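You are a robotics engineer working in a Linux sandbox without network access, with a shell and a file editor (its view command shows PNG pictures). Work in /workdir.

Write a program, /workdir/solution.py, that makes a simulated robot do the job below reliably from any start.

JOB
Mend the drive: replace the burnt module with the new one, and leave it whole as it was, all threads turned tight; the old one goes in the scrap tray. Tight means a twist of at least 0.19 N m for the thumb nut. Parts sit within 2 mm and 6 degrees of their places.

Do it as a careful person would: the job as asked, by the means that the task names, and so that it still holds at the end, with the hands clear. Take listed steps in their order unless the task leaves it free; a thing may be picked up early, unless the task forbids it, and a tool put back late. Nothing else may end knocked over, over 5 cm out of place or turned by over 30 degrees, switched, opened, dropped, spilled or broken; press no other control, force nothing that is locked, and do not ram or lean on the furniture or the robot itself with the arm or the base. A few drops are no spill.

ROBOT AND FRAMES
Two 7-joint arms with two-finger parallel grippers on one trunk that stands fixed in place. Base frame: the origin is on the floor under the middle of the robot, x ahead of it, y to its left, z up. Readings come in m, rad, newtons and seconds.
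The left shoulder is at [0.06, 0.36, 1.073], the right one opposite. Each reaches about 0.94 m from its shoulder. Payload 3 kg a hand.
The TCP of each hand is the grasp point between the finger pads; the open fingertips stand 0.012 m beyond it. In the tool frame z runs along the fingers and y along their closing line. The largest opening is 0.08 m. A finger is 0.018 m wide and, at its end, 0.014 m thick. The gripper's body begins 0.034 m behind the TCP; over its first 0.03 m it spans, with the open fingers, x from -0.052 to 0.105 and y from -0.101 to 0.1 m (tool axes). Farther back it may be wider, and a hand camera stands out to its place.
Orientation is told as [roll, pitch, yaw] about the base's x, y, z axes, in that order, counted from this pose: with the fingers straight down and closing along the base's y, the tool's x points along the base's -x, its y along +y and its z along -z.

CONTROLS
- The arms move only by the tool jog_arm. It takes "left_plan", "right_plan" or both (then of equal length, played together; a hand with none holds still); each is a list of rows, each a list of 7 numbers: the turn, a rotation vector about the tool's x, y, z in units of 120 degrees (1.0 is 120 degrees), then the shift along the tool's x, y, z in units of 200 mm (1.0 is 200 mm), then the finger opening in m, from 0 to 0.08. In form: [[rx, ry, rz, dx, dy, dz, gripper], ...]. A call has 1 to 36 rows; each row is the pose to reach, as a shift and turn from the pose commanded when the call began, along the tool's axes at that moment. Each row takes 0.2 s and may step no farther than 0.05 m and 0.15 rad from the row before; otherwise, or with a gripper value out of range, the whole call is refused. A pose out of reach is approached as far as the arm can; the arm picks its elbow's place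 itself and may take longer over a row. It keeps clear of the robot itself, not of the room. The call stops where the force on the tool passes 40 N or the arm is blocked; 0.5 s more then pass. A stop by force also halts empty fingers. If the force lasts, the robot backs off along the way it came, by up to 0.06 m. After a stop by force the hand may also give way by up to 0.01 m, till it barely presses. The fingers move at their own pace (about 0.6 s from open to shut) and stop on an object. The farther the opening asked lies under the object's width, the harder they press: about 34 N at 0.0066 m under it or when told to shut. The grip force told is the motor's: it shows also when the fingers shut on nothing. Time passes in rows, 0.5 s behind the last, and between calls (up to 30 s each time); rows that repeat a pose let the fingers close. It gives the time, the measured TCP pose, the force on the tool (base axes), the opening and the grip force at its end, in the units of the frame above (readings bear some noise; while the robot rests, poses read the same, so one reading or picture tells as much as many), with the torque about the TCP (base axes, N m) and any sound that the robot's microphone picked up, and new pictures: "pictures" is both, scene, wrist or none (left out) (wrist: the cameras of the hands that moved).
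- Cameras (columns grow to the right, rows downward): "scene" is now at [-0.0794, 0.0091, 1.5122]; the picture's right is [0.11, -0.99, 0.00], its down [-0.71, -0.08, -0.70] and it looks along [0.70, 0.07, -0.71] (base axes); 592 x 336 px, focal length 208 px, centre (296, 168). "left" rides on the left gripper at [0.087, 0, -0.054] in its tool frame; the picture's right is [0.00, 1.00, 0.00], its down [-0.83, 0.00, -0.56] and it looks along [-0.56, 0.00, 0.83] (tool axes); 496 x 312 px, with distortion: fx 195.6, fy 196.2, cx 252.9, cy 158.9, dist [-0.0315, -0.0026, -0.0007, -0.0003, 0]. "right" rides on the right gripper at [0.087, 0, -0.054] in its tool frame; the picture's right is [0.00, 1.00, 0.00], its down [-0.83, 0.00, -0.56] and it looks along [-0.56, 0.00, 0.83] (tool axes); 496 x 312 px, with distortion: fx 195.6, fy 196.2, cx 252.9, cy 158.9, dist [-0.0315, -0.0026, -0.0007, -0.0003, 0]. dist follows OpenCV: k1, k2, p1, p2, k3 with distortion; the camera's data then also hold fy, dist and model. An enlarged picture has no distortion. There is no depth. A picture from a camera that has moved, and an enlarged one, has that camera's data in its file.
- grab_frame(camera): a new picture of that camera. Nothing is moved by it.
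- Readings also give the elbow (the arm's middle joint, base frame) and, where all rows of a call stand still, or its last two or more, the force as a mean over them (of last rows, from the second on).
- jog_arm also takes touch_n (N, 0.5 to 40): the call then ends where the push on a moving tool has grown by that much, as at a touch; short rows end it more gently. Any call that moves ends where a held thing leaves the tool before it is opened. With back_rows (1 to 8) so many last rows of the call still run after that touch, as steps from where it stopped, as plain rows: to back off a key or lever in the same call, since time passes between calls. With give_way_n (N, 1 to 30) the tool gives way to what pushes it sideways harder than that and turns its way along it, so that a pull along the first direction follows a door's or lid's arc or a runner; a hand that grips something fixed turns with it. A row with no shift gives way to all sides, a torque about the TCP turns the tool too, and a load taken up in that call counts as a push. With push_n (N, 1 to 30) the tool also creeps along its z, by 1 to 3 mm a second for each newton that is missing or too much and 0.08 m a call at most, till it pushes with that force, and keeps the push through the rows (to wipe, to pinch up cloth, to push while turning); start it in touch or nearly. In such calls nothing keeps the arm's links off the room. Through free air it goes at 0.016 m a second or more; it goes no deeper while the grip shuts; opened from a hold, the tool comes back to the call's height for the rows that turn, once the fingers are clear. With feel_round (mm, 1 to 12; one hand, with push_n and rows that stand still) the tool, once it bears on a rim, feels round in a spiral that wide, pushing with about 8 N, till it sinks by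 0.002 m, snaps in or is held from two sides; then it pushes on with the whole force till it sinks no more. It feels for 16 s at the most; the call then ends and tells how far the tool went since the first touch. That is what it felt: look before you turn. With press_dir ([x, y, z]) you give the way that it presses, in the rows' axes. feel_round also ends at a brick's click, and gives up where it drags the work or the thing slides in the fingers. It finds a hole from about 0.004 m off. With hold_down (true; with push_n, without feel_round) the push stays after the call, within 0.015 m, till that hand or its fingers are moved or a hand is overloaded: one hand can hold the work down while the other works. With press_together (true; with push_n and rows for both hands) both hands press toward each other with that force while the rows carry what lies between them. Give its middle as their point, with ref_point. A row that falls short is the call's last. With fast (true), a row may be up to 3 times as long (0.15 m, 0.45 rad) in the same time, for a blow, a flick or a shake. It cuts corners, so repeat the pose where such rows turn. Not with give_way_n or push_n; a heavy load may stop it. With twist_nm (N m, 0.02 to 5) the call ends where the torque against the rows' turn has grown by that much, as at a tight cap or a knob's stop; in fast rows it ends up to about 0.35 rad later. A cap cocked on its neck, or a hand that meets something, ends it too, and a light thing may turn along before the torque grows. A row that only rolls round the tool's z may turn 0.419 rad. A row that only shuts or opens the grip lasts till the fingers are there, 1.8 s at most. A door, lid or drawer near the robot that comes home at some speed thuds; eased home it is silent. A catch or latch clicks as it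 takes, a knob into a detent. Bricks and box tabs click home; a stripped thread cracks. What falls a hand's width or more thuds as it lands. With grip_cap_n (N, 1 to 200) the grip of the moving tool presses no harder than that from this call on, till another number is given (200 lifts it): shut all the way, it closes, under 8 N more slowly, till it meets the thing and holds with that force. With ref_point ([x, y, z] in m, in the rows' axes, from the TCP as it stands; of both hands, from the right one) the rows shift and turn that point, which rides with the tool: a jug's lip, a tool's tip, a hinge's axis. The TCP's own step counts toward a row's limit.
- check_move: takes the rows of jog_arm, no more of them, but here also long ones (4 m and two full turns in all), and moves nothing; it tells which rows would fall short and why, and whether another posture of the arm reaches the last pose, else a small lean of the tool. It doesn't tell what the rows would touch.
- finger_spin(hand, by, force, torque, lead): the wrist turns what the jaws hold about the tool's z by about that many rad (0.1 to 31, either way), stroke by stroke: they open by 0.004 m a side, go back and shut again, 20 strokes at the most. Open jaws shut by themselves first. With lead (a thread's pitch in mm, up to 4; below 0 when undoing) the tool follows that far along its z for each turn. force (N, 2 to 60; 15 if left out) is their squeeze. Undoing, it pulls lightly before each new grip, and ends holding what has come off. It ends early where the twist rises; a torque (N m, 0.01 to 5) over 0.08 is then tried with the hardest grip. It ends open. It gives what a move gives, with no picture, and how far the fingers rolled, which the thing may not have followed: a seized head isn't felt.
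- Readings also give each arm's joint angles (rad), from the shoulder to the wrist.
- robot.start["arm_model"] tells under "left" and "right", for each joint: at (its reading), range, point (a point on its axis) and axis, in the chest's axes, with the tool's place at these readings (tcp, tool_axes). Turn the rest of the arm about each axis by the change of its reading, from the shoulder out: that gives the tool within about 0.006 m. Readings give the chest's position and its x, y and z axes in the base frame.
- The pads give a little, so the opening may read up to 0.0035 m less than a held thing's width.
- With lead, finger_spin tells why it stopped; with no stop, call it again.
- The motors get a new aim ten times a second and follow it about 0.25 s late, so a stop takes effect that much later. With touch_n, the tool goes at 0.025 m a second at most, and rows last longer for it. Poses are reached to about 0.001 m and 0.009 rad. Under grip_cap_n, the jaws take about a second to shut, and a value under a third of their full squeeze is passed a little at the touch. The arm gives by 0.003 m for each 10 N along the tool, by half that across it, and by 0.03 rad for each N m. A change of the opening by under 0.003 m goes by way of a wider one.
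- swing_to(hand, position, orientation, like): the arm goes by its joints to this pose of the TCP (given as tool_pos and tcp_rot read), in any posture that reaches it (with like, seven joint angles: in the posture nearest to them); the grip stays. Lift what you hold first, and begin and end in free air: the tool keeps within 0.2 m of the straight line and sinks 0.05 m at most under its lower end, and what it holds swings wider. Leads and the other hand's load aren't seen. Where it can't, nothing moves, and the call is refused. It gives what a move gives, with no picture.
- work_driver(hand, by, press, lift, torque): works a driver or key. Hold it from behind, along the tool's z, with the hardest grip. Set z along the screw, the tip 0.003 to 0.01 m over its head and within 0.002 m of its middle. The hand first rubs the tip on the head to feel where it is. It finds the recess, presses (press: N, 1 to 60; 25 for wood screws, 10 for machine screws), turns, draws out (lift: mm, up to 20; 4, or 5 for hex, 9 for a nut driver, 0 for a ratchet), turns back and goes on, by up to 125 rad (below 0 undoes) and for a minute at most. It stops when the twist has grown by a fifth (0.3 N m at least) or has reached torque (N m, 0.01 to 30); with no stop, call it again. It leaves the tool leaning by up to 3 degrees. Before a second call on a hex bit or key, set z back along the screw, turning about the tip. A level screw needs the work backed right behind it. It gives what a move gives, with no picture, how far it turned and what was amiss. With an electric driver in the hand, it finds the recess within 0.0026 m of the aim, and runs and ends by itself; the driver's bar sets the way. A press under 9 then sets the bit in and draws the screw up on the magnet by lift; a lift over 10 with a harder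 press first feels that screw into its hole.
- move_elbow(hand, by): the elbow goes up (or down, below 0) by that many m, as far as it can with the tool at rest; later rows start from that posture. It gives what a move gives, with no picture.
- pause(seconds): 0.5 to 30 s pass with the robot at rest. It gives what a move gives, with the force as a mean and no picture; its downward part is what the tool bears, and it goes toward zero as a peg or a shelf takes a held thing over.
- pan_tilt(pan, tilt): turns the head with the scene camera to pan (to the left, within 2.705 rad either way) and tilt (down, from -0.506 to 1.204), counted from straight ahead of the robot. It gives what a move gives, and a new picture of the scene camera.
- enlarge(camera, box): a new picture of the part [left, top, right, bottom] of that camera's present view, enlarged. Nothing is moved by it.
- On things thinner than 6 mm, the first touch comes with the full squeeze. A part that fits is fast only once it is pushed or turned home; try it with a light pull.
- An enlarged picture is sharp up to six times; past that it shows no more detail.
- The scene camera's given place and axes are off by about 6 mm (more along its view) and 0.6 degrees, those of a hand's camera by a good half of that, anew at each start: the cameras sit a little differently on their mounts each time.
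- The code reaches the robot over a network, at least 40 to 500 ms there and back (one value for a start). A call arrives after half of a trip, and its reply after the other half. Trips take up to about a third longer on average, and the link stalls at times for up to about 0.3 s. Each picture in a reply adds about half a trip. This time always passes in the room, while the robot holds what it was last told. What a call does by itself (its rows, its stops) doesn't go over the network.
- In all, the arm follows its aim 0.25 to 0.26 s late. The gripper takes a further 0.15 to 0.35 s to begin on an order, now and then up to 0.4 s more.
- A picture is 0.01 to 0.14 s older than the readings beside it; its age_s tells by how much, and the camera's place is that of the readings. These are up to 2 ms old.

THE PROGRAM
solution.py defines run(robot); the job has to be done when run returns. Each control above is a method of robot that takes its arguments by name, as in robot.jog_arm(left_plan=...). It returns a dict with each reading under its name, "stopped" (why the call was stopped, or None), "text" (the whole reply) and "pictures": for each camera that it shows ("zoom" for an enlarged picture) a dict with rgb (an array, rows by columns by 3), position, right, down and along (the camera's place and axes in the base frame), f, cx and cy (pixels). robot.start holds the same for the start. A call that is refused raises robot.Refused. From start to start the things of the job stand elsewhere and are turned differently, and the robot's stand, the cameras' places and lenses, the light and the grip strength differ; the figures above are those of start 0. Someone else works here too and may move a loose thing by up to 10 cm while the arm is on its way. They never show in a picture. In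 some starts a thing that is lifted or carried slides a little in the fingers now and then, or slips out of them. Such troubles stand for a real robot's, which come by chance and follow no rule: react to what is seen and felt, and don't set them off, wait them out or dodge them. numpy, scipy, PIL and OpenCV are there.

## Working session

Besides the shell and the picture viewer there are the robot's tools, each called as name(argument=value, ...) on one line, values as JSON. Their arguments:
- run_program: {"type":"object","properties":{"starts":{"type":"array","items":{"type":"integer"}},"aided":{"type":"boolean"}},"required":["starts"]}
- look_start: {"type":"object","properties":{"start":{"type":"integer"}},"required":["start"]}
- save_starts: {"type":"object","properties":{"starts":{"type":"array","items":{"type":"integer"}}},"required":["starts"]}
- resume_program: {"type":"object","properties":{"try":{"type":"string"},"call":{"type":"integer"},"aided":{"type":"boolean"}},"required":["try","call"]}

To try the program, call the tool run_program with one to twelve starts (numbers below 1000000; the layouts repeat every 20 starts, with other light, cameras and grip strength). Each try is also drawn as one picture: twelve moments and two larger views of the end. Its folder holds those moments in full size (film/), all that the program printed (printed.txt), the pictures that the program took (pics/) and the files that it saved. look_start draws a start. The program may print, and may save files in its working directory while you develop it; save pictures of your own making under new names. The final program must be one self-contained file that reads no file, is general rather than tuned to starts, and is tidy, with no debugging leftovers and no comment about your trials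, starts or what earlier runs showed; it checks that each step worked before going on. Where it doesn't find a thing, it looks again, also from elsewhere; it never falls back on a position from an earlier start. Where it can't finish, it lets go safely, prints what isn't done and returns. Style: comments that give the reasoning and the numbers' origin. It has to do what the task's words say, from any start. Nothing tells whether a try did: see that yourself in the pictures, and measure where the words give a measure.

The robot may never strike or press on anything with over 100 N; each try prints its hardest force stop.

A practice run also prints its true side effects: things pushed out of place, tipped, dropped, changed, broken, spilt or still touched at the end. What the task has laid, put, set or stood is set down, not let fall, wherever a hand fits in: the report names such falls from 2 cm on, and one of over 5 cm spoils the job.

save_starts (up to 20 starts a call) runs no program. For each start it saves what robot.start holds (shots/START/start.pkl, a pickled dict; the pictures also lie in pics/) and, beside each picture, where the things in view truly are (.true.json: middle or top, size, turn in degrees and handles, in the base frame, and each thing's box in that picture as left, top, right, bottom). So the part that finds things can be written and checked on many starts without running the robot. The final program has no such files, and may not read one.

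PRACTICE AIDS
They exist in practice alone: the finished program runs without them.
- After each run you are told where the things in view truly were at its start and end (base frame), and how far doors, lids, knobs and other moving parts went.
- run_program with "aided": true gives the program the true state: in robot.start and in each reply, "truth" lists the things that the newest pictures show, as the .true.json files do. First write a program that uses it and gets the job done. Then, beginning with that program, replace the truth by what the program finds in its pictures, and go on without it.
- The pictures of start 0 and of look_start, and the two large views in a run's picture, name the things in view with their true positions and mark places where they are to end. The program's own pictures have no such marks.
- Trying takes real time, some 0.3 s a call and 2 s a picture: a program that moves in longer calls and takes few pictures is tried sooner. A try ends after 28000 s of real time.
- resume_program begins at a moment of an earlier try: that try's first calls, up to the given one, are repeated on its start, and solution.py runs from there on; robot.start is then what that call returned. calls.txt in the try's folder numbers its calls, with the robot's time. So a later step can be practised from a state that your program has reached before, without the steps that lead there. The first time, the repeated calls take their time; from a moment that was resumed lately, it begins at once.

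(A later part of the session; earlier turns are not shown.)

```bash
cd /workdir; cat src/e_bench.py src/f_look.py
```

```text
# ---------------------------------------------------------------- the things and the bench

class Thing:
    """Something of the job. Its pose is kept relative to its carrier: the drive, the tray, the hand or none."""

    def __init__(self, name, shape, size, colours, seat=None, grips=(), width=0.0, symmetry=2):
        self.name, self.shape, self.colours = name, shape, colours
        self.size = np.array(size) * MM
        self.seat = None if seat is None else frame(np.array(seat) * MM)  # its place in the drive
        self.grips, self.width = grips, width  # tool poses in its own frame, and its width between the pads
        self.symmetry = symmetry  # how often it looks the same in a full turn; 0 if it is round
        self.carrier, self.local = None, None
        self.lost = False

    @property
    def pose(self):
        return self.local if self.carrier is None else self.carrier.pose @ self.local

    @property
    def middle(self):
        return carry(self.pose, UP * self.size[2] / 2)

    def put(self, pose, carrier=None):
        self.carrier, self.lost = carrier, False
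        self.local = pose if carrier is None else inv(carrier.pose) @ pose

    def filling(self, step):
        """Points all through its box, in its own frame."""
        xs, ys, zs = (np.linspace(-side / 2, side / 2, 2 + int(side / step)) for side in self.size)
        return grid(xs, ys, zs + self.size[2] / 2)


def module(name, colours):
    # The studs are in the way of an upright hand. So it takes the module's near end, the fingertips
    # 14 mm from the middle and 7 mm over the foot (the socket is 4 high), and leans away from the studs.
    lean = 17 * DEG
    grips = [backed(tool((0, 0, 6.8 * MM), yaw, lean), 14.2 * MM, 0) @ frame((0, 0, -12 * MM))
             for yaw in (np.pi / 2, -np.pi / 2)]
    return Thing(name, module_shape(), (40, 32, 14), colours, (0, 0, BOARD_TOP), grips, 0.040)


def layer(name, shape, height, colours, foot, grip_height):
    grips = [tool((0, 0, grip_height * MM), yaw) for yaw in (0, np.pi)]
    return Thing(name, shape, (88, 50, height), colours, (0, 0, foot), grips, 0.050)


def thumb_nut(name, side):
    # The fingertips stay 4 mm over the foot, clear of the guard. The rim grips as eight flats.
    grips = [tool((0, 0, 16 * MM), flat * np.pi / 4) for flat in range(8)]
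    return Thing(name, nut_shape(), (26, 26, 15), ("pale",), (STUD_X * side, 0, 83), grips, 0.0245, symmetry=0)


class Bench:
    """The bench from above, in cells of 2 mm: where there is free mat, and how high things stand."""

    CELL = 2 * MM
    CORNER = np.array([0.1, -0.6])
    SIZE = (560, 700)

    def __init__(self):
        xs, ys = (corner + np.arange(count) * self.CELL for corner, count in zip(self.CORNER, self.SIZE))
        self.places = np.dstack([*np.meshgrid(xs, ys), np.full(self.SIZE[::-1], BENCH)])
        self.mat = self.top = np.zeros(self.SIZE[::-1], bool)
        self.strangers = np.zeros(self.SIZE[::-1], np.float32)

    def cells(self, points):
        return (points[..., :2] - self.CORNER) / self.CELL

    def at(self, chart, points):
        column, row = np.moveaxis(np.clip(self.cells(points) + 0.5, 0, np.array(self.SIZE) - 1).astype(int), -1, 0)
        return chart[row, column]

    def chart(self, view, image, height=0.0):
        """The image laid on a level plane at that height over the bench."""
        return sample(image, view.project(self.places + UP * height))

    def distance(self, region):
        """For each cell of the region, the way to the nearest cell outside it."""
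        return cv2.distanceTransform(np.uint8(region), cv2.DIST_L2, 5) * self.CELL

    def see_mat(self, views):
        """The mat is the largest green patch, and the bench top is the rectangle round it."""
        green = np.any([self.chart(view, view.coloured("green")) > 0.7 for view in views], 0)
        count, labels, stats, _ = cv2.connectedComponentsWithStats(
            cv2.morphologyEx(np.uint8(green), cv2.MORPH_OPEN, np.ones((3, 3))))
        if count < 2 or stats[1:, cv2.CC_STAT_AREA].max() * self.CELL ** 2 < 0.03:
            return False
        self.mat = labels == 1 + stats[1:, cv2.CC_STAT_AREA].argmax()
        self.corners = cv2.boxPoints(cv2.minAreaRect(cv2.findNonZero(np.uint8(self.mat))))
        self.top = hull_mask(self.SIZE, [self.corners]) > 0
        return True

    def see_strangers(self, views, bodies):
        """Whatever covers the mat and is none of the bodies gets a height that is on the safe side.

        Such things (leaflets that lean back, a reel stand) are at most 0.27 m high and rise
        by less than 2 in 1 from 0.04 m at their foot.
        """
        hulls = [hull for shape, pose in bodies for hull in shape.hulls(pose)]
        shadows = [self.cells(view.eye + (hull - view.eye) * ((BENCH - view.eye[2]) / (hull[:, 2:] - view.eye[2])))
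                   for view in views for hull in hulls]
        known = cv2.dilate(hull_mask(self.SIZE, shadows), np.ones((9, 9))) > 0
        covered = cv2.morphologyEx(np.uint8(self.top & ~self.mat & ~known), cv2.MORPH_OPEN, np.ones((11, 11))) > 0
        self.strangers = np.minimum(0.04 + 2 * self.distance(covered | ~self.top), 0.27) * covered

    def relief(self, bodies, margin):
        """The height of everything, each thing widened by margin."""
        chart = np.full(self.SIZE[::-1], BENCH, np.float32)
        for hull in sorted((hull for shape, pose in bodies for hull in shape.hulls(pose)), key=lambda h: h[:, 2].max()):
            cv2.fillConvexPoly(chart, cv2.convexHull(np.int32(np.round(self.cells(hull)))), float(hull[:, 2].max()))
        return cv2.dilate(np.maximum(chart, BENCH + self.strangers), np.ones((2 * round(margin / self.CELL) + 1,) * 2))

    def headroom(self, relief, points):
        return (points[:, 2] - self.at(relief, points)).min()


# ---------------------------------------------------------------- knowing where things are

SEEN = 0.42  # true fits bear out over half of a thing's edges, chance fits a third at most
LEVEL = np.array([0, 0, 0.03, 2 * MM, 2 * MM, 0])  # freedom of a thing that stands on a known height
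LOOSE = np.array([0.12, 0.12, 0.05, 3 * MM, 3 * MM, 4 * MM])  # of a thing that lies anyhow
PINCHED = np.array([0.005, 0.05, 0.005, 2 * MM, 0.4 * MM, 2 * MM])  # between the pads, in the tool's axes
MOUNT = np.array([0.006, 0.006, 0.006, 4 * MM, 4 * MM, 5 * MM])  # the hand camera's stated error
SPARE = 0.014  # height kept free under hand and load, which may slide some 5 mm in the fingers


class Scene:
    """The things of the job, the looking for them, and moves that keep clear of them."""

    def __init__(self, robot):
        self.robot, self.hand, self.bench = robot, Hand(robot, "left"), Bench()
        self.lens = robot.start["pictures"]["left"]
        self.mount, self.balance, self.offsets = frame(), 1.0, []
        self.drive = Thing("drive", drive_shape(), (150, 110, 20), ("blue", "yellow"), symmetry=1)
        self.tray = Thing("scrap tray", tray_shape(), (110, 90, 25), ("red",))
        self.plate = Thing("spares plate", plate_shape(), (70, 60, 8), ("pink", "copper"))
        self.burnt, self.new = module("burnt module", ("dark",)), module("new module", ("pale", "copper"))
        self.layers = [layer("heat sink", sink_shape(), 24, ("pale", "dark"), 34, 20),
                       layer("fan", fan_shape(), 15, ("dark", "red"), 58, 14.5),
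                       layer("finger guard", guard_shape(), 10, ("yellow",), 73, 13.5)]
        self.nuts = [thumb_nut("first nut", 1), thumb_nut("second nut", -1)]
        self.parts = [self.burnt, self.new, *self.layers, *self.nuts]
        for part in (self.burnt, *self.layers, *self.nuts):
            part.carrier, part.local = self.drive, part.seat
        self.note_offset(self.lens)

    @property
    def held(self):
        return next((part for part in self.parts if part.carrier is self.hand), None)

    def group(self, thing):
        """The thing and what it carries."""
        return [thing] + [part for part in self.parts if part.carrier is thing]

    def bodies(self, but=()):
        """(shape, pose) of what stands on the bench and has been found."""
        return [(thing.shape, thing.pose) for thing in (self.drive, self.tray, self.plate, *self.parts)
                if thing not in but and thing.carrier is not self.hand and not thing.lost
                and (thing.carrier or thing).local is not None]

    # ------------------------------------------------------------ pictures

    def note_offset(self, picture):
        """The camera's told pose is steadier than the tool's reading, so the tool's pose is taken from it."""
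        told = Camera(picture, self.mount).told
        self.offsets.append(inv(self.hand.pose) @ told)
        mean = np.mean(self.offsets, 0)
        self.offset = frame(mean[:3, 3], Rotation.from_matrix(mean[:3, :3]).as_matrix())
        self.hand.pose = told @ inv(self.offset)

    def look(self, points=None):
        """A picture of the hand's camera, enlarged round the points if any are given."""
        if points is None:
            picture = self.robot.grab_frame(camera="left")["pictures"]["left"]
        else:
            camera = Camera(self.lens, self.mount)
            camera.told = self.hand.pose @ self.offset
            pixels = np.clip(camera.project(points), 0, camera.size)
            half = camera.size / 2 * np.clip((np.ptp(pixels, axis=0) / camera.size).max(), 0.25, 1)
            middle = np.clip((pixels.min(0) + pixels.max(0)) / 2, half, camera.size - half)
            box = [int(round(side)) for side in (*(middle - half), *(middle + half))]
            picture = self.robot.enlarge(camera="left", box=box)["pictures"]["zoom"]
        self.note_offset(picture)
        view = View(picture, self.mount, self.balance)
        view.hand = [(fingers_shape(self.hand.gap), self.hand.pose)]
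        if self.held:
            view.hand.append((self.held.shape, self.held.pose))
        return view

    def look_at(self, thing, margin=0.012):
        around = grid([-margin, margin], [-margin, margin], [-margin / 2, margin / 2])
        points = np.vstack([hull for member in self.group(thing) for hull in member.shape.hulls(member.pose)])
        return self.look((points[:, None] + around).reshape(-1, 3))

    # ------------------------------------------------------------ fitting

    def match(self, views, thing, poses, shifts, step, freedom, axes=None, keep=3):
        """The best fit, (score, pose), of the thing near any of the poses and shifts."""
        parts = [(member.shape, frame() if member is thing else member.local) for member in self.group(thing)]
        for view in views:
            view.others = self.bodies(but=self.group(thing))
        fits = [refine(views, parts, pose, freedom, axes, slack=max(0.6 * step, 1.5 * MM))
                for pose in scan(views[0], parts, poses, shifts, step, keep)]
        fits = [(score * self.colour_share(views[0], thing, pose), pose) for score, pose in fits]
        return max(fits, key=lambda fit: fit[0], default=(0.0, poses[0]))

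    @staticmethod
    def colour_share(view, thing, pose):
        """1 if the thing's colours cover a good part of it. Glare and mirrored mat may take the rest."""
        points = carry(pose, (thing.filling(thing.size[1] / 8) - UP * thing.size[2]) * (0.8, 0.8, 0.5) + UP * thing.size[2])
        points = points[view.shows(points)]
        if len(points) < 10:
            return 0.0
        return min(1.0, sample(view.coloured(*thing.colours), view.project(points)[None]).mean() / 0.25)

    @staticmethod
    def turned_as_before(thing, pose):
        """Of the poses that look alike, the one nearest to how the thing stood (or to the base's axes)."""
        before = frame() if thing.local is None else thing.pose
        count = thing.symmetry or 360
        return min((pose @ turn(UP * 2 * np.pi * k / count) for k in range(count)), key=lambda p: apart(p, before)[1])

    def spot(self, thing, view=None):
        """Measure a thing that stands within some 10 mm of where it is expected. False if it doesn't."""
        view = view or self.look_at(thing)
        step = 2 * MM
        swings = spread(8 * DEG, min(4 * DEG, 2 * step / thing.size[0])) if thing.symmetry else [0]
        poses = [standing(thing.pose[:3, 3], yaw) @ frame(axes=thing.pose[:3, :3]) for yaw in swings]
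        freedom = LEVEL if thing.symmetry else LEVEL * (1, 1, 0, 1, 1, 1)
        score, pose = self.match([view], thing, poses, grid(spread(0.01, step), spread(0.01, step), [0]), step, freedom)
        if score < SEEN:
            return False
        thing.put(pose, thing.carrier)
        if len(self.group(thing)) > 1:  # what it carries has some play, so its own edges have the last word
            view.others = self.bodies(but=[thing])
            thing.put(refine([view], [(thing.shape, frame())], pose, LEVEL, slack=0.6 * MM)[1])
        return True

    def nut_height(self, nut, view):
        """How high over its seat the nut stands on its stud, or None if it isn't there."""
        seat = self.drive.pose @ nut.seat
        freedom = np.array([0.01, 0.01, 0, 0.2 * MM, 0.2 * MM, 2 * MM])
        score, pose = self.match([view], nut, [seat], grid([0], [0], np.arange(-2, 12) * MM), MM, freedom)
        if score < SEEN:
            return None
        height = pose[2, 3] - seat[2, 3]
        nut.put(standing(seat[:3, 3] + UP * height, yaw_of(nut.pose)), self.drive)
        return height

    def inspect_load(self):
        """Measure how the load sits in the fingers; it may have slid or swung about the closing line."""
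        thing = self.held
        view = self.look_at(thing)
        view.hand = view.hand[:1]
        poses = [self.hand.pose @ turn((0, swing, 0)) @ thing.local for swing in spread(20 * DEG, 4 * DEG)]
        shifts = grid(spread(9 * MM, 1.5 * MM), [0], spread(9 * MM, 1.5 * MM)) @ self.hand.pose[:3, :3].T
        score, pose = self.match([view], thing, poses, shifts, 1.5 * MM, PINCHED, self.hand.pose, keep=4)
        if score < SEEN:
            raise Trouble(f"the {thing.name} isn't seen in the fingers")
        thing.put(pose, self.hand)

    # ------------------------------------------------------------ searching

    def likely_places(self, view, thing):
        """Where patches of the thing's colours and size lie, as points on whatever is under them."""
        others = [part for part in self.parts if part not in self.group(thing) and not part.lost
                  and (part.carrier or part).local is not None]
        hidden = [(part.shape, part.pose) for part in others] + view.hand
        hidden = hull_mask(view.size, [view.project(hull) for shape, pose in hidden for hull in shape.hulls(pose)])
        half = thing.size[2] / 2
        chart = self.bench.chart(view, view.coloured(*thing.colours) * (1 - hidden), half)
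        chart *= self.bench.top & (self.bench.strangers == 0)
        side = thing.size[1] / self.bench.CELL
        patch = cv2.GaussianBlur(chart, (0, 0), side / 3) - cv2.GaussianBlur(chart, (0, 0), side)
        rows, columns = np.nonzero((patch == cv2.dilate(patch, np.ones((int(side) | 1,) * 2))) & (patch > 0.06))
        relief = self.bench.relief(self.bodies(but=self.group(thing)), 0)
        places = []
        for k in np.argsort(-patch[rows, columns])[:5]:
            low = self.bench.places[rows[k], columns[k]] + UP * half
            ray = low + np.outer(np.linspace(0.1, 0, 101) / (view.eye[2] - low[2]), view.eye - low)
            floor = self.bench.at(relief, ray)
            hit = np.argmax(ray[:, 2] - half <= floor + 1e-5) if thing in self.parts else -1
            places.append(ray[hit] - UP * half)
        return places

    @staticmethod
    def resting_poses(thing, place, tips, step):
        """The thing over the place, tipped in each of these ways and at all headings."""
        poses = []
        for tip in tips:
            tipped = turn(tip) @ frame(-UP * thing.size[2] / 2)
            low = min(hull[:, 2].min() for hull in thing.shape.hulls(tipped))
            flat = abs(tipped[2, 2]) > 0.99
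            sweep = 2 * np.pi / (thing.symmetry or np.inf) if flat else 2 * np.pi
            yaws = np.arange(0, sweep + 1e-6, min(15 * DEG, 2.5 * step / thing.size[0]))
            poses += [standing(place - UP * low, yaw) @ tipped for yaw in yaws]
        return poses

    def search(self, view, thing, tips=((0, 0, 0),), freedom=LEVEL):
        """The best fit, (score, pose), of the thing anywhere in the picture."""
        reach = 0.006 + thing.size[0] / 8
        step = reach / 6
        shifts = grid(spread(reach, step), spread(reach, step), [0])
        fits = [self.match([view], thing, self.resting_poses(thing, place, tips, step), shifts, step, freedom,
                           keep=3 + 2 * len(tips)) for place in self.likely_places(view, thing)]
        return max(fits, key=lambda fit: fit[0], default=(0.0, frame()))

    def seek(self, thing):
        """Find a thing that was moved or has fallen: from above its last place, then from round about."""
        last = thing.pose[:3, 3]
        is_part = thing in self.parts
        if is_part:
            thing.put(thing.pose)
            thing.lost = True
        for ahead, aside, wrist in ((0, 0, -0.5), (0, 0, -2.2), (0, 0, 1.2), (-0.12, 0.15, -0.5), (-0.12, -0.15, -0.5),
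                                    (0.1, 0.15, 0), (0.1, -0.15, -1)):
            heading = standing(last, bearing(last) + wrist)
            self.travel(tool(within_reach([*carry(heading, (ahead - 0.03, aside, 0))[:2], BENCH + 0.2]), yaw_of(heading)))
            view = self.look()
            if is_part:  # these may have been moved as well, and the part may lie on one of them
                for support in (self.drive, self.tray, self.plate):
                    if support.local is not None and view.shows(support.middle[None] + UP * 0.1 * 0).any():
                        self.notice(support, view)
            for tips in (LYING, LEANING) if is_part else (LYING[:1],):
                score, pose = self.search(view, thing, tips, LOOSE if is_part else LEVEL)
                if score >= SEEN and self.confirm(thing, pose, view):
                    return
        raise Trouble(f"the {thing.name} isn't found")

    def notice(self, thing, view):
        """Update a large thing's place from a wide picture, if that shows it."""
        if not self.spot(thing, view):
            score, pose = self.search(view, thing)
            if score >= SEEN:
                thing.put(self.turned_as_before(thing, pose))

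    def confirm(self, thing, pose, wide):
        """Check a find from close by. Two directions of view settle how a loose part lies."""
        before, lost = thing.pose, thing.lost
        pose = self.turned_as_before(thing, pose)
        if thing not in self.parts:
            thing.put(pose)
            self.hover(thing, yaw_of(self.hand.pose))
            if self.spot(thing):
                return True
        else:
            thing.put(pose)
            views = []
            for wrist in (-1.5, 0.2):
                self.hover(thing, bearing(thing.middle) + wrist)
                views.insert(0, self.look_at(thing, 0.02))
            rays = [(thing.middle - wide.eye) / length(thing.middle - wide.eye) * way for way in spread(0.03, 0.003)]
            shifts = (np.array(rays)[:, None] + grid(spread(4 * MM, 2 * MM), spread(4 * MM, 2 * MM), [0])).reshape(-1, 3)
            score, pose = self.match(views, thing, [pose], shifts, 2 * MM, LOOSE, keep=5)
            if score >= SEEN:
                thing.put(pose)
                return True
        thing.put(before)
        thing.lost = lost
        return False

    # ------------------------------------------------------------ moving about

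    def cloud(self, opening):
        """The hand and its load as points in the tool's frame."""
        if self.held:
            return np.vstack([hand_cloud(self.hand.gap), carry(self.held.local, self.held.filling(4 * MM))])
        return np.vstack([hand_cloud(opening), hand_cloud(self.hand.gap)])

    def check_load(self):
        thing = self.held
        if thing and self.hand.gap < self.grasped - 0.006:
            thing.put(thing.pose)
            thing.lost = True
            raise Trouble(f"the {thing.name} slipped out of the fingers")

    def go(self, *path, **options):
        """A move through free air."""
        stopped = self.hand.move(*path, **options)
        self.check_load()
        if stopped:
            raise Trouble(f"the arm was stopped: {stopped}")

    def touch(self, target, force, step=2 * MM):
        """A slow move that ends at a touch. Returns how far it fell short."""
        self.hand.move(target, step=step, touch_n=force)
        self.check_load()
        return self.hand.pose[2, 3] - target[2, 3]

    def settle(self, target):
        """The joints stick, so a move ends up to some mm off; small moves take that out."""
        for _ in range(3):
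            self.go(target, step=0.01)
            distance, angle = apart(self.hand.pose, target)
            if distance < 0.7 * MM and angle < 0.008:
                return
        if distance > 3 * MM or angle > 0.03:
            raise Trouble("the hand doesn't get to its place")

    def travel(self, target, opening=None):
        """Go there as low as is safe, so that a load that slips has no long fall."""
        cloud = self.cloud(self.hand.opening if opening is None else opening)
        relief = self.bench.relief(self.bodies(), 8 * MM)
        poses = [self.hand.pose, *between(self.hand.pose, target, 0.008, 0.07)]
        lowest = np.array([pose[2, 3] - self.bench.headroom(relief, carry(pose, cloud)) + SPARE for pose in poses])
        lowest[1:-1] = np.maximum(lowest[1:-1], np.maximum(lowest[:-2], lowest[2:]))  # the arm cuts corners
        lowest[[0, -1]] = np.maximum(lowest[[0, -1]], (poses[0][2, 3], target[2, 3]))
        corners = [0]  # of a string drawn taut over these heights
        while corners[-1] < len(poses) - 1:
            slopes = (lowest[corners[-1] + 1:] - lowest[corners[-1]]) / np.arange(1, len(poses) - corners[-1])
            corners.append(len(poses) - 1 - int(np.argmax(np.round(slopes[::-1], 5))))
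        path = [raised(poses[k], lowest[k] - poses[k][2, 3]) for k in corners] + [target]
        path = [pose for last, pose in zip(poses[:1] + path, path) if pose is target or max(apart(last, pose)) > 1e-3]
        self.go(*path, opening=opening, step=0.025 if self.held else 0.04)

    def hover(self, thing, yaw, opening=WIDE):
        """Stand over the thing where the camera sees all of it between the fingers."""
        top = max(hull[:, 2].max() for member in self.group(thing.carrier or thing)
                  for hull in member.shape.hulls(member.pose))
        pose = tool(within_reach([*thing.middle[:2], top + 0.05]), yaw)
        relief = self.bench.relief(self.bodies(), 8 * MM)
        room = self.bench.headroom(relief, carry(pose, self.cloud(opening)))
        self.travel(raised(pose, max(0, SPARE - room)), None if self.held else opening)

    def awkwardness(self, pose, cloud, relief):
        """A cost, about in m of extra way, for a tool pose that is cramped, far out or much turned."""
        return (30 * max(0, -self.bench.headroom(relief, carry(pose, cloud)))
                + 30 * max(0, stretch_of(pose) - REACH)
                + 2 * max(0, abs(wrist_of(pose) - WRIST_MIDDLE) - WRIST_PLAY - 0.2)
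                + 0.02 * abs(wrist_of(pose) - self.hand.wrist))


# How a fallen part may lie: on a face, or else propped on something.
LYING = [(0, 0, 0), (np.pi, 0, 0), (np.pi / 2, 0, 0), (0, np.pi / 2, 0)]
LEANING = [angle * DEG * np.array(axis) for axis in ((1, 0, 0), (0, 1, 0)) for angle in (22, 45, 68, 112, 135, 158)]
```

```bash
cd /workdir; cat src/g_job.py
```

```text
# ---------------------------------------------------------------- the job

STROKE = 2 * WRIST_PLAY + 0.012  # three quarters of a turn, so that the pads meet flats again
PITCH = 1 * MM  # of the studs' thread, which is a little over six turns long
NUT_OPEN = 0.035
NUT_HOLD = 0.0205  # a light hold for running the nut, which lets it find its own axis
TIGHT = 0.32  # N m; 0.19 is asked, the reading is good to 0.03 and the drive itself turns at about 0.43


class Job(Scene):

    # ------------------------------------------------------------ first look

    def find_bench(self):
        """Find the mat with the head's camera. Returns its near part's middle and the heading across it."""
        picture = self.robot.start["pictures"]["scene"]
        for pan in (0.2, -0.3, 0.7, None):
            if self.bench.see_mat([View(picture, frame())]):
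                near = self.bench.places[self.bench.mat & (length(self.bench.places[..., :2] - SHOULDER) < REACH)]
                if len(near):
                    sides = np.diff(self.bench.corners[:3], axis=0)
                    across = sides[np.argmin(length(sides))]
                    return near.mean(0), wrap(np.arctan2(across[1], across[0]), np.pi)
            if pan is not None:
                picture = self.robot.pan_tilt(pan=pan, tilt=0.8)["pictures"]["scene"]
        raise Trouble("the bench isn't found")

    def survey(self):
        """Look over the bench from high up until the drive, the tray and the new module are found."""
        middle, yaw = self.find_bench()
        wanted, views = (self.drive, self.tray, self.plate, self.new), []
        for ahead, aside, swing in ((-0.09, 0.14, 0), (-0.09, -0.12, 0), (-0.02, 0, 0.8), (-0.02, 0, -0.8), (0, -0.2, 0)):
            place = carry(standing(middle, yaw), (ahead, aside, 0.31))  # the leaflets are 0.27 m high
            self.go(tool(within_reach(place), yaw + swing), opening=WIDE)
            if not views:
                view = self.look()
                green = view.coloured("green") > 0
                if green.mean() > 0.05:
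                    self.balance = MAT_RGB / np.median(view.rgb[green] * 255, 0)
            views.append(self.look())
            if len(views) < 2 or not self.bench.see_mat(views):
                continue
            for thing in wanted:
                score, pose = max((self.search(view, thing) for view in views), key=lambda fit: fit[0])
                if score >= SEEN:
                    thing.put(self.turned_as_before(thing, pose))
            if all(thing.local is not None for thing in wanted if thing is not self.plate):
                return views
        raise Trouble("not found: " + ", ".join(thing.name for thing in wanted if thing.local is None))

    def calibrate(self, wide):
        """Fit the camera's mount and the drive's pose together, in pictures from all round the drive.

        Turning the hand tells the mount's shift from the drive's; moving it does so for their headings.
        """
        views = []
        for wrist, aside, height in ((0.4, 0.03, 0.16), (-1.3, -0.03, 0.14), (-3.0, 0.02, 0.15)):
            heading = standing(self.drive.pose[:3, 3], bearing(self.drive.middle) + wrist)
            self.travel(tool(within_reach(carry(heading, (0, aside, height))), yaw_of(heading)))
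            views.append(self.look_at(self.drive, 0.02))
        parts = [(member.shape, frame() if member is self.drive else member.local) for member in self.group(self.drive)]
        fits = [self.match([view], self.drive, [self.drive.pose], grid(*[spread(0.016, 0.002)] * 3), 2 * MM,
                           np.array([0.01, 0.01, 0.03, 3 * MM, 3 * MM, 3 * MM])) for view in views]
        if min(score for score, _ in fits) < SEEN:
            raise Trouble("the drive isn't where it was seen")
        # Each picture alone puts the drive a little elsewhere: by the mount's shift, turned with the hand.
        rows = np.vstack([np.hstack([np.eye(3)[:, :2], -view.pose[:3, :3]]) for view in views])
        seen = np.concatenate([pose[:3, 3] - self.drive.pose[:3, 3] for _, pose in fits])
        solved = np.linalg.lstsq(rows, seen, rcond=None)[0]
        pose = standing(self.drive.pose[:3, 3] + (*solved[:2], 0), yaw_of(fits[0][1]))
        for group in (views, views + wide):
            mount = self.mount @ frame(solved[2:]) if group is views else views[0].mount
            for view in group:
                view.mount, view.others = mount, []
            score, pose = refine(group, parts, pose, LEVEL, slack=2 * MM, mount_freedom=MOUNT)
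        if score < SEEN:
            raise Trouble("the camera can't be calibrated")
        self.mount = views[0].mount
        self.drive.put(pose)
        return views

    def get_bearings(self):
        Hand(self.robot, "right").move(tool((0.35, -0.40, 1.15), 0))  # out of the left arm's way
        wide = self.survey()
        close = self.calibrate(wide)
        for thing in (self.tray, self.plate, self.new):
            if thing.local is not None:
                any(self.spot(thing, view) for view in reversed(wide))
        self.bench.see_mat(wide + close)
        self.bench.see_strangers(wide + close, self.bodies())
        self.home = self.drive.pose

    # ------------------------------------------------------------ taking and setting down

    def find_drive(self, view=None):
        """Measure the drive from where the hand is. False if it had to be searched for."""
        if self.spot(self.drive, view):
            return True
        self.seek(self.drive)
        return False

    def locate(self, thing):
        """Measure a part from the hand's place above it, or search for it."""
        if thing.lost:
            self.seek(thing)
        elif thing.carrier is self.drive:
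            view = self.look_at(self.drive)
            if self.find_drive(view) and not self.spot(thing, view):
                self.seek(thing)
        elif not self.spot(thing):
            self.seek(thing)

    def best_grip(self, thing, goal):
        cloud, relief = hand_cloud(thing.width + 0.01), self.bench.relief(self.bodies(but=[thing]), 0)
        return min(thing.grips, key=lambda grip: sum(self.awkwardness(pose @ grip, cloud, relief)
                                                     for pose in (thing.pose, goal) if pose is not None))

    def shut_on(self, thing, grip, width):
        self.hand.grip(0.0)
        if abs(self.hand.gap + 0.001 - width) > 0.003:  # the pads give about 1 mm
            raise Trouble(f"the fingers didn't close on the {thing.name}")
        self.grasped = self.hand.gap
        thing.put(self.hand.pose @ inv(grip), self.hand)

    def pick(self, thing, goal=None):
        """Take a part from wherever it is, with a grip that also suits the goal pose, and lift it clear."""
        for _ in range(6):
            if not thing.lost:
                grip = self.best_grip(thing, goal)
                self.hover(thing, yaw_of(thing.pose @ grip))
            expected, was_lost = thing.pose, thing.lost
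            self.locate(thing)
            if tilt_of(thing.pose) > 6 * DEG:
                self.stand_up(thing)
            elif not was_lost and np.all(np.array(apart(expected, thing.pose)) < (0.012, 12 * DEG)):
                break
        else:
            raise Trouble(f"the {thing.name} doesn't stay put")
        is_module, on_drive = thing in (self.burnt, self.new), self.is_on_drive(thing)
        target = thing.pose @ grip
        above = thing.size[2] + 0.017 - grip[2, 3]  # the fingertips 5 mm over its top
        opening = thing.width + (0.010 if is_module else 0.016)
        if is_module and on_drive:  # the fingers pass the studs by 2 mm only, so they come in from the side
            self.travel(backed(target, 0.03, above + 0.01), opening)
            self.settle(backed(target, 0.004, above))
        else:
            self.travel(raised(target, above + 0.012), opening)
            self.settle(raised(target, above))
        if self.touch(target, 10, step=4 * MM) > 3 * MM:
            raise Trouble(f"the fingers met something on the way to the {thing.name}")
        if length((self.hand.pose - target)[:3, 3]) > 0.8 * MM:
            self.go(target)
        if thing in self.nuts:
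            self.find_flats()
        self.shut_on(thing, grip, thing.width)
        self.lift(on_drive)
        self.inspect_load()

    def is_on_drive(self, thing):
        return np.all(np.abs(carry(inv(self.drive.pose), thing.middle)[:2]) < self.drive.size[:2] / 2)

    def lift(self, on_drive):
        """Straight up: off the studs if it may be on them, else just clear of the ground."""
        thing, start = self.held, self.hand.pose
        if not on_drive:
            self.go(raised(start, SPARE + 0.004), step=0.006)
        elif thing in (self.burnt, self.new):
            self.go(raised(start, 0.016), backed(start, 0.01, 0.018), step=0.005)
            self.go(backed(start, 0.06, 0.018), step=0.02)
        else:
            self.go(raised(start, BENCH + STUD_TOP * MM + SPARE + 0.002 - thing.pose[2, 3]), step=0.006)

    def release(self, carrier=None, back=0.0):
        thing = self.held
        thing.put(thing.pose, carrier)
        self.hand.grip(min(WIDE, self.hand.gap + 0.011))
        self.go(backed(self.hand.pose, back, 0.012), backed(self.hand.pose, 3 * back, 0.03), step=0.01)

    def set_down(self, goal, carrier=None):
        """Lower the load until it stands at the goal pose, and let go."""
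        thing = self.held
        target = goal @ inv(thing.local)
        if apart(self.hand.pose, raised(target, SPARE))[0] > 0.015:
            self.go(raised(target, SPARE), step=0.01)
        self.go(raised(target, 0.006), step=0.01) if False else None
        if self.touch(raised(target, -2 * MM), 5) > 6 * MM:
            raise Trouble(f"something is in the way under the {thing.name}")
        thing.put(frame((*thing.pose[:2, 3], goal[2, 3]), goal[:3, :3]), self.hand)
        self.release(carrier)

    def parking_place(self):
        """A pose for the load on free mat near the drive, with room for the hand and away from the edge."""
        thing, bench = self.held, self.bench
        relief, cloud = bench.relief(self.bodies(), 6 * MM), hand_cloud(min(WIDE, thing.width + 0.02))
        room = bench.distance(bench.mat & (relief < BENCH + MM))
        radius = max(thing.size[0] / 2, 0.034)  # the open fingers need that much round a small part
        cost = (length(bench.places - self.hand.pose[:3, 3] * (1, 1, 0) - UP * BENCH)
                + 6 * np.maximum(0, radius + 0.015 - room) + 2 * np.maximum(0, 0.1 - bench.distance(bench.top))
                + 30 * np.maximum(0, length(bench.places[..., :2] - SHOULDER) - REACH + 0.02))
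        cost = np.where(room > radius, cost, np.inf)[::5, ::5]
        nearest = [k for k in np.argsort(cost, axis=None)[:120] if np.isfinite(cost.flat[k])]
        if not nearest:
            raise Trouble(f"there is no room to set the {thing.name} down")
        options = [(cost.flat[k], standing(bench.places[::5, ::5].reshape(-1, 3)[k], yaw_of(thing.pose) + swing))
                   for k in nearest for swing in spread(np.pi / 2, np.pi / 4)]
        return min(options, key=lambda o: o[0] + self.awkwardness(o[1] @ inv(thing.local), cloud, relief))[1]

    def park(self):
        goal = self.parking_place()
        self.travel(raised(goal @ inv(self.held.local), SPARE + 0.004))
        self.inspect_load()
        try:
            self.set_down(goal)
        except Trouble:
            self.bench.mat &= length(self.bench.places - goal[:3, 3]) > 0.03
            raise

    def stand_up(self, thing):
        raise Trouble(f"the {thing.name} doesn't lie upright")

    # ------------------------------------------------------------ the parts' ways

    def set_aside(self, thing):
        self.pick(thing)
        self.park()

    def scrap(self, thing):
        """Lay the burnt module in the middle of the tray."""
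        self.pick(thing)
        for _ in range(3):
            cloud, relief = hand_cloud(thing.width + 0.012), self.bench.relief(self.bodies(), 2 * MM)
            goals = [self.tray.pose @ standing(UP * 4 * MM, yaw) for yaw in np.arange(24) * 15 * DEG]
            goal = min(goals, key=lambda pose: self.awkwardness(pose @ inv(thing.local), cloud, relief))
            self.travel(raised(goal @ inv(thing.local), 0.05))
            expected = self.tray.pose
            if not self.spot(self.tray):
                self.seek(self.tray)
            elif apart(expected, self.tray.pose)[0] < 0.015:
                break
        else:
            raise Trouble("the tray doesn't stay put")
        self.inspect_load()
        self.set_down(self.tray.pose @ inv(expected) @ goal, self.tray)
        self.hover(thing, yaw_of(self.hand.pose))
        view = self.look_at(self.tray)
        if not (self.spot(self.tray, view) and self.spot(thing, view)):
            self.seek(thing)
        if not self.is_in_tray(thing):
            raise Trouble(f"the {thing.name} isn't in the tray")

    def is_in_tray(self, thing):
        x, y, z = carry(inv(self.tray.pose), thing.middle)
        return abs(x) < 0.04 and abs(y) < 0.03 and z < 0.022

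    def line_up(self, aim):
        """Bring the load to the tool pose aim(), as measured anew from there in pictures of load and drive."""
        for _ in range(4):
            before = aim()
            self.inspect_load()
            if not self.find_drive():
                raise Trouble("the drive was moved")
            self.settle(aim())
            if apart(before, aim())[0] < 2 * MM:
                return

    def fit(self, thing):
        """Lower a layer over the studs, or the new module into its socket."""
        is_module = thing is self.new
        self.pick(thing, self.drive.pose @ thing.seat)
        cloud, relief = hand_cloud(self.hand.gap), self.bench.relief(self.bodies(), 0)
        seat = min((thing.seat @ turn(UP * flip) for flip in (0, np.pi)),
                   key=lambda s: self.awkwardness(self.drive.pose @ s @ inv(thing.local), cloud, relief)
                   + 0.2 * apart(s, thing.seat)[1] / np.pi)  # the same way round as it was, if the arm can

        def seated():
            return self.drive.pose @ seat @ inv(thing.local)

        mouth = 4 * MM if is_module else STUD_TOP * MM - seat[2, 3]  # where it first meets socket or studs
        if is_module:
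            self.travel(backed(seated(), 0.06, mouth + SPARE))
            self.inspect_load()
            self.check_hold()
            self.go(backed(seated(), 0.008, mouth + 0.009), step=0.015)
        else:
            self.travel(raised(seated(), mouth + SPARE + 0.002))
        for miss in ((0, 0), (0, 0), (1, 0), (-1, 0), (0, 1), (0, -1)):
            self.line_up(lambda: raised(seated(), mouth + 0.004))
            self.check_hold()
            target = frame(self.drive.pose[:3, :2] @ miss * MM) @ seated()
            if any(miss):
                self.settle(raised(target, mouth + 0.004))
            short = self.touch(raised(target, max(mouth - 0.005, 0)), 10, step=1.5 * MM)
            if short < 2 * MM and not is_module:
                short = self.touch(target, 12, step=4 * MM)
            if short < 2 * MM:
                self.touch(raised(target, -1.5 * MM), 6, step=MM)
                break
            self.go(raised(self.hand.pose, target[2, 3] + mouth + 0.006 - self.hand.pose[2, 3]), step=0.005)
        else:
            raise Trouble(f"the {thing.name} doesn't go down to its place")
        thing.put(self.drive.pose @ seat, self.hand)
        self.release(self.drive, back=0.004 if is_module else 0.0)
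        self.hover(thing, yaw_of(self.hand.pose))
        self.check_seated(thing)

    def check_hold(self):
        """A load that has slid far is better set down and taken anew."""
        distance, angle = min((apart(inv(self.held.local), grip) for grip in self.held.grips), key=lambda gap: gap[1])
        if distance > 0.007 or angle > 8 * DEG:
            raise Trouble(f"the {self.held.name} has slid in the fingers")

    def check_seated(self, thing):
        view = self.look_at(self.drive)
        if not (self.find_drive(view) and self.spot(thing, view)):
            thing.lost = thing.carrier is not self.drive
            raise Trouble(f"the {thing.name} isn't seen in its place")
        distance, angle = apart(thing.local, thing.seat)
        if distance > 1.9 * MM or abs(wrap(angle, np.pi)) > 5 * DEG:
            raise Trouble(f"the {thing.name} sits {distance / MM:.1f} mm off its place")

    # ------------------------------------------------------------ the nuts

    def slide_drive(self, position):
        """Take the whole drive by its stack and slide it along the mat."""
        fan = self.layers[1]
        grip = self.best_grip(fan, None)
        self.hover(self.drive, yaw_of(fan.pose @ grip))
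        if not self.find_drive():
            raise Trouble("the drive was moved")
        target = raised(fan.pose @ grip, 0.001)
        self.travel(raised(target, 0.04), 0.07)
        self.settle(raised(target, 0.028))
        if self.touch(target, 10, step=4 * MM) > 3 * MM:
            raise Trouble("the fingers met something on the way to the drive")
        self.hand.grip(0.0)
        start, way = self.hand.pose, (position - self.drive.pose[:3, 3]) * (1, 1, 0)
        self.go(raised(start, 0.002), frame(way) @ raised(start, 0.002), frame(way) @ start, step=0.003)
        self.drive.put(frame((self.hand.pose - start)[:3, 3] * (1, 1, 0)) @ self.drive.pose)
        self.hand.grip(0.07)
        self.go(raised(self.hand.pose, 0.045), step=0.015)
        self.hover(self.drive, yaw_of(self.hand.pose))
        self.find_drive()

    def bring_within_reach(self):
        """Turning a nut needs the hand upright over it, which a stretched arm can't do."""
        far = max((carry(self.drive.pose, nut.seat[:3, 3])[:2] - SHOULDER for nut in self.nuts), key=length)
        if length(far) > REACH + 0.008:
            self.slide_drive(self.drive.pose[:3, 3] - np.array([*far, 0]) * (1 - (REACH - 0.002) / length(far)))

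    def nut_grip(self, nut, wrist):
        """The tool pose at the nut, on its flats, with the last joint as near to that angle as they allow."""
        yaw = bearing(nut.middle) + wrist
        return tool(carry(nut.pose, nut.grips[0][:3, 3]), yaw + wrap(yaw_of(nut.pose) - yaw, np.pi / 4))

    def find_flats(self):
        """Across its corners the nut is 1.5 mm wider, and the hold is unsteady."""
        self.hand.grip(NUT_HOLD)
        if self.hand.gap > 0.0246:
            self.hand.roll(np.sign(self.hand.wrist - WRIST_MIDDLE) * np.pi / 8, NUT_OPEN)

    def straddle(self, nut, wrist):
        """Bring the open fingers round a nut on its stud. False if there is no nut on that stud."""
        self.bring_within_reach()
        for _ in range(3):
            self.travel(raised(self.nut_grip(nut, wrist), 0.04), 0.06)
            view = self.look_at(self.drive)
            if self.find_drive(view):
                break
        if self.nut_height(nut, view) is None:
            return False
        target = self.nut_grip(nut, wrist)
        self.go(raised(target, 0.016), opening=NUT_OPEN + 0.003)
        self.settle(raised(target, 0.016))
        if self.touch(target, 10, step=4 * MM) > 3 * MM:
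            raise Trouble(f"the fingers met something on the way to the {nut.name}")
        self.settle(target)
        return True

    def unscrew(self, nut):
        """Undo a nut stroke by stroke until a light pull lifts it, and set it aside."""
        if nut.lost or nut.carrier is not self.drive or not self.straddle(nut, WRIST_MIDDLE - WRIST_PLAY + 0.1):
            return self.set_aside(nut)
        self.find_flats()
        turns_left = 6.2 - (nut.local[2, 3] - nut.seat[2, 3]) / PITCH
        for stroke in range(15):
            if self.hand.roll(-STROKE, NUT_HOLD if stroke else 0.0, PITCH):  # the first one breaks it loose
                raise Trouble(f"the {nut.name} doesn't turn")
            turns_left -= STROKE / (2 * np.pi)
            if turns_left < 0:
                on_thread = self.hand.pose
                if not self.hand.move(raised(on_thread, 5 * MM), step=MM, touch_n=3.5):
                    break
                self.hand.move(on_thread)
            self.hand.roll(STROKE, NUT_OPEN)
        else:
            raise Trouble(f"the {nut.name} doesn't come off")
        self.shut_on(nut, nut.grips[0], nut.width)
        self.lift(on_drive=True)
        self.inspect_load()
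        self.park()

    def start_nut(self, nut):
        """Set a nut on its stud and turn it until the thread has taken it."""
        self.bring_within_reach()
        self.pick(nut)
        stud = nut.seat[:3, 3] * (1, 1, 0) + UP * STUD_TOP * MM

        def over_stud(height):
            tip = carry(self.drive.pose, stud) + UP * height
            upright = tool((0, 0, 0), bearing(tip) + WRIST_MIDDLE + WRIST_PLAY)
            return frame(tip - carry(upright, nut.local[:3, 3])) @ upright

        self.travel(over_stud(SPARE + 0.002))
        self.line_up(lambda: over_stud(0.004))
        if length(nut.local[:2, 3]) > 1.5 * MM or nut.local[2, 3] > 0.022 or np.pi - tilt_of(nut.local) > 4 * DEG:
            raise Trouble(f"the {nut.name} has slid in the fingers")
        self.touch(over_stud(-0.005), 5, step=1.5 * MM)
        self.hand.roll(STROKE, 0.0, step=0.3, push_n=4)
        self.check_load()
        if nut.pose[2, 3] > BENCH + STUD_TOP * MM - 2 * MM:
            raise Trouble(f"the {nut.name} doesn't take the thread")
        nut.put(standing([*carry(self.drive.pose, stud)[:2], nut.pose[2, 3]], yaw_of(self.hand.pose)), self.drive)
        self.hand.roll(-STROKE, NUT_OPEN)

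    def screw_on(self, nut, leave):
        """Run a nut down until it meets the guard, or stands less than leave over it."""
        if nut.lost or nut.carrier is not self.drive or not self.straddle(nut, WRIST_MIDDLE + WRIST_PLAY - 0.1):
            self.start_nut(nut)
        met = False
        for _ in range(16):
            view = self.look_at(self.drive)
            height = self.nut_height(nut, view) if self.find_drive(view) else None
            if height is None:
                raise Trouble(f"the {nut.name} isn't seen on its stud")
            if height < leave or (met and height < 1.5 * MM):
                return
            if met:
                self.unscrew(nut)
                raise Trouble(f"the {nut.name} was cocked")
            target = tool(carry(nut.pose, nut.grips[0][:3, 3]), yaw_of(self.hand.pose))
            if apart(self.hand.pose, target)[0] > 0.8 * MM:
                self.go(target)
            self.hand.grip(NUT_HOLD)
            start = self.hand.wrist
            angle = min(STROKE, np.ceil(height / PITCH * 8) * np.pi / 4) if leave > 0 else STROKE
            options = {"push_n": 4, "step": 0.3} if height > 5.6 * MM else {"twist_nm": 0.12, "pitch": PITCH}
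            met = bool(self.hand.roll(angle, NUT_HOLD, **options))
            nut.put(standing(nut.pose[:3, 3], yaw_of(self.hand.pose)), self.drive)
            self.hand.roll(-max(1, round((start - self.hand.wrist) / (np.pi / 4))) * np.pi / 4, NUT_OPEN)
        raise Trouble(f"the {nut.name} doesn't run down")

    def tighten(self, nut):
        """Turn a nut with the hardest grip until it twice sets the full twist against the hand."""
        near = apart(self.hand.pose, self.nut_grip(nut, self.hand.wrist))[0] < 3 * MM
        if not near and not self.straddle(nut, WRIST_MIDDLE + WRIST_PLAY - 0.1):
            raise Trouble(f"the {nut.name} isn't seen on its stud")
        self.find_flats()
        self.hand.grip(0.0)
        tight, bearing_on = 0, False
        for _ in range(16):
            if self.hand.wrist < WRIST_MIDDLE - 0.3:
                self.hand.roll(-np.pi * 3 / 4, NUT_OPEN)
                self.hand.grip(0.0)
            if not bearing_on:
                bearing_on = bool(self.hand.roll(np.pi / 2, 0.0, PITCH, step=0.1, twist_nm=0.12))
                continue
            start = self.hand.wrist
            rise = float(np.clip(TIGHT - self.hand.twist, 0.12, 0.45))
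            stopped = self.hand.roll(np.pi / 4, 0.0, step=0.03, twist_nm=rise)
            tight = tight + 1 if stopped and (not tight or start - self.hand.wrist < 0.2) else int(bool(stopped))
            bearing_on = bool(stopped)
            if tight == 2:
                break
        else:
            raise Trouble(f"the {nut.name} doesn't get tight")
        nut.put(standing(nut.pose[:3, 3], yaw_of(self.hand.pose)), self.drive)
        self.hand.grip(NUT_OPEN)
        self.go(raised(self.hand.pose, 0.03), step=0.01)

    # ------------------------------------------------------------ all of it

    def recover(self):
        """Empty the hand and get it clear, whatever it was doing."""
        self.check_load()
        if self.held:
            if self.is_on_drive(self.held) and self.held.pose[2, 3] < BENCH + STUD_TOP * MM + 0.005:
                self.lift(on_drive=True)
            self.park()
        else:
            self.hand.grip(min(WIDE, max(self.hand.gap + 0.01, NUT_OPEN)))
            self.go(raised(self.hand.pose, 0.03), step=0.008)

    def attempt(self, action, *arguments, tries=6):
        for left in reversed(range(tries)):
            try:
                if left < tries - 1:
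                    self.recover()
                return action(*arguments)
            except Trouble as trouble:
                print(f"{trouble}; trying again" if left else trouble)
                if not left:
                    raise

    def finish(self):
        """Slide the drive back if it was drawn far, check the whole once more, and take the hand away."""
        if apart(self.drive.pose, self.home)[0] > 0.04 and False:
            self.slide_drive(self.home[:3, 3])
        self.hover(self.drive, bearing(self.drive.middle) - 0.5)
        self.check_seated(self.layers[-1])

    def withdraw(self):
        self.travel(tool(within_reach([*(self.hand.pose[:2, 3] + SHOULDER) / 2 + (0.15, 0), BENCH + 0.3]), 0), WIDE)

    def steps(self):
        first, second = self.nuts
        return [("find the things", self.get_bearings),
                *((f"take the {nut.name} off", self.unscrew, nut) for nut in self.nuts),
                *((f"lift the {part.name} off", self.set_aside, part) for part in reversed(self.layers)),
                ("scrap the burnt module", self.scrap, self.burnt),
                *((f"fit the {part.name}", self.fit, part) for part in (self.new, *self.layers)),
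                # One nut alone only tips the stack, so the first waits just over the guard for the second.
                ("screw the first nut on", self.screw_on, first, 0.4 * MM),
                ("screw the second nut on", self.screw_on, second, -1 * MM),
                *((f"tighten the {nut.name}", self.tighten, nut) for nut in (second, first, second)),
                ("check the drive", self.finish)]


def run(robot):
    job = Job(robot)
    steps = job.steps()
    try:
        while steps:
            job.attempt(*steps[0][1:])
            steps.pop(0)
    except (Trouble, robot.Refused) as trouble:
        print(f"Stopped, as {trouble}. Not done: " + "; ".join(step[0] for step in steps))
    try:
        if steps:
            job.attempt(job.recover, tries=2)
        job.attempt(job.withdraw, tries=2)
    except (Trouble, robot.Refused):
        print("The hand can't be taken clear.")
    if not steps:
        print("The drive is mended, both nuts are tight and the burnt module lies in the scrap tray.")
```

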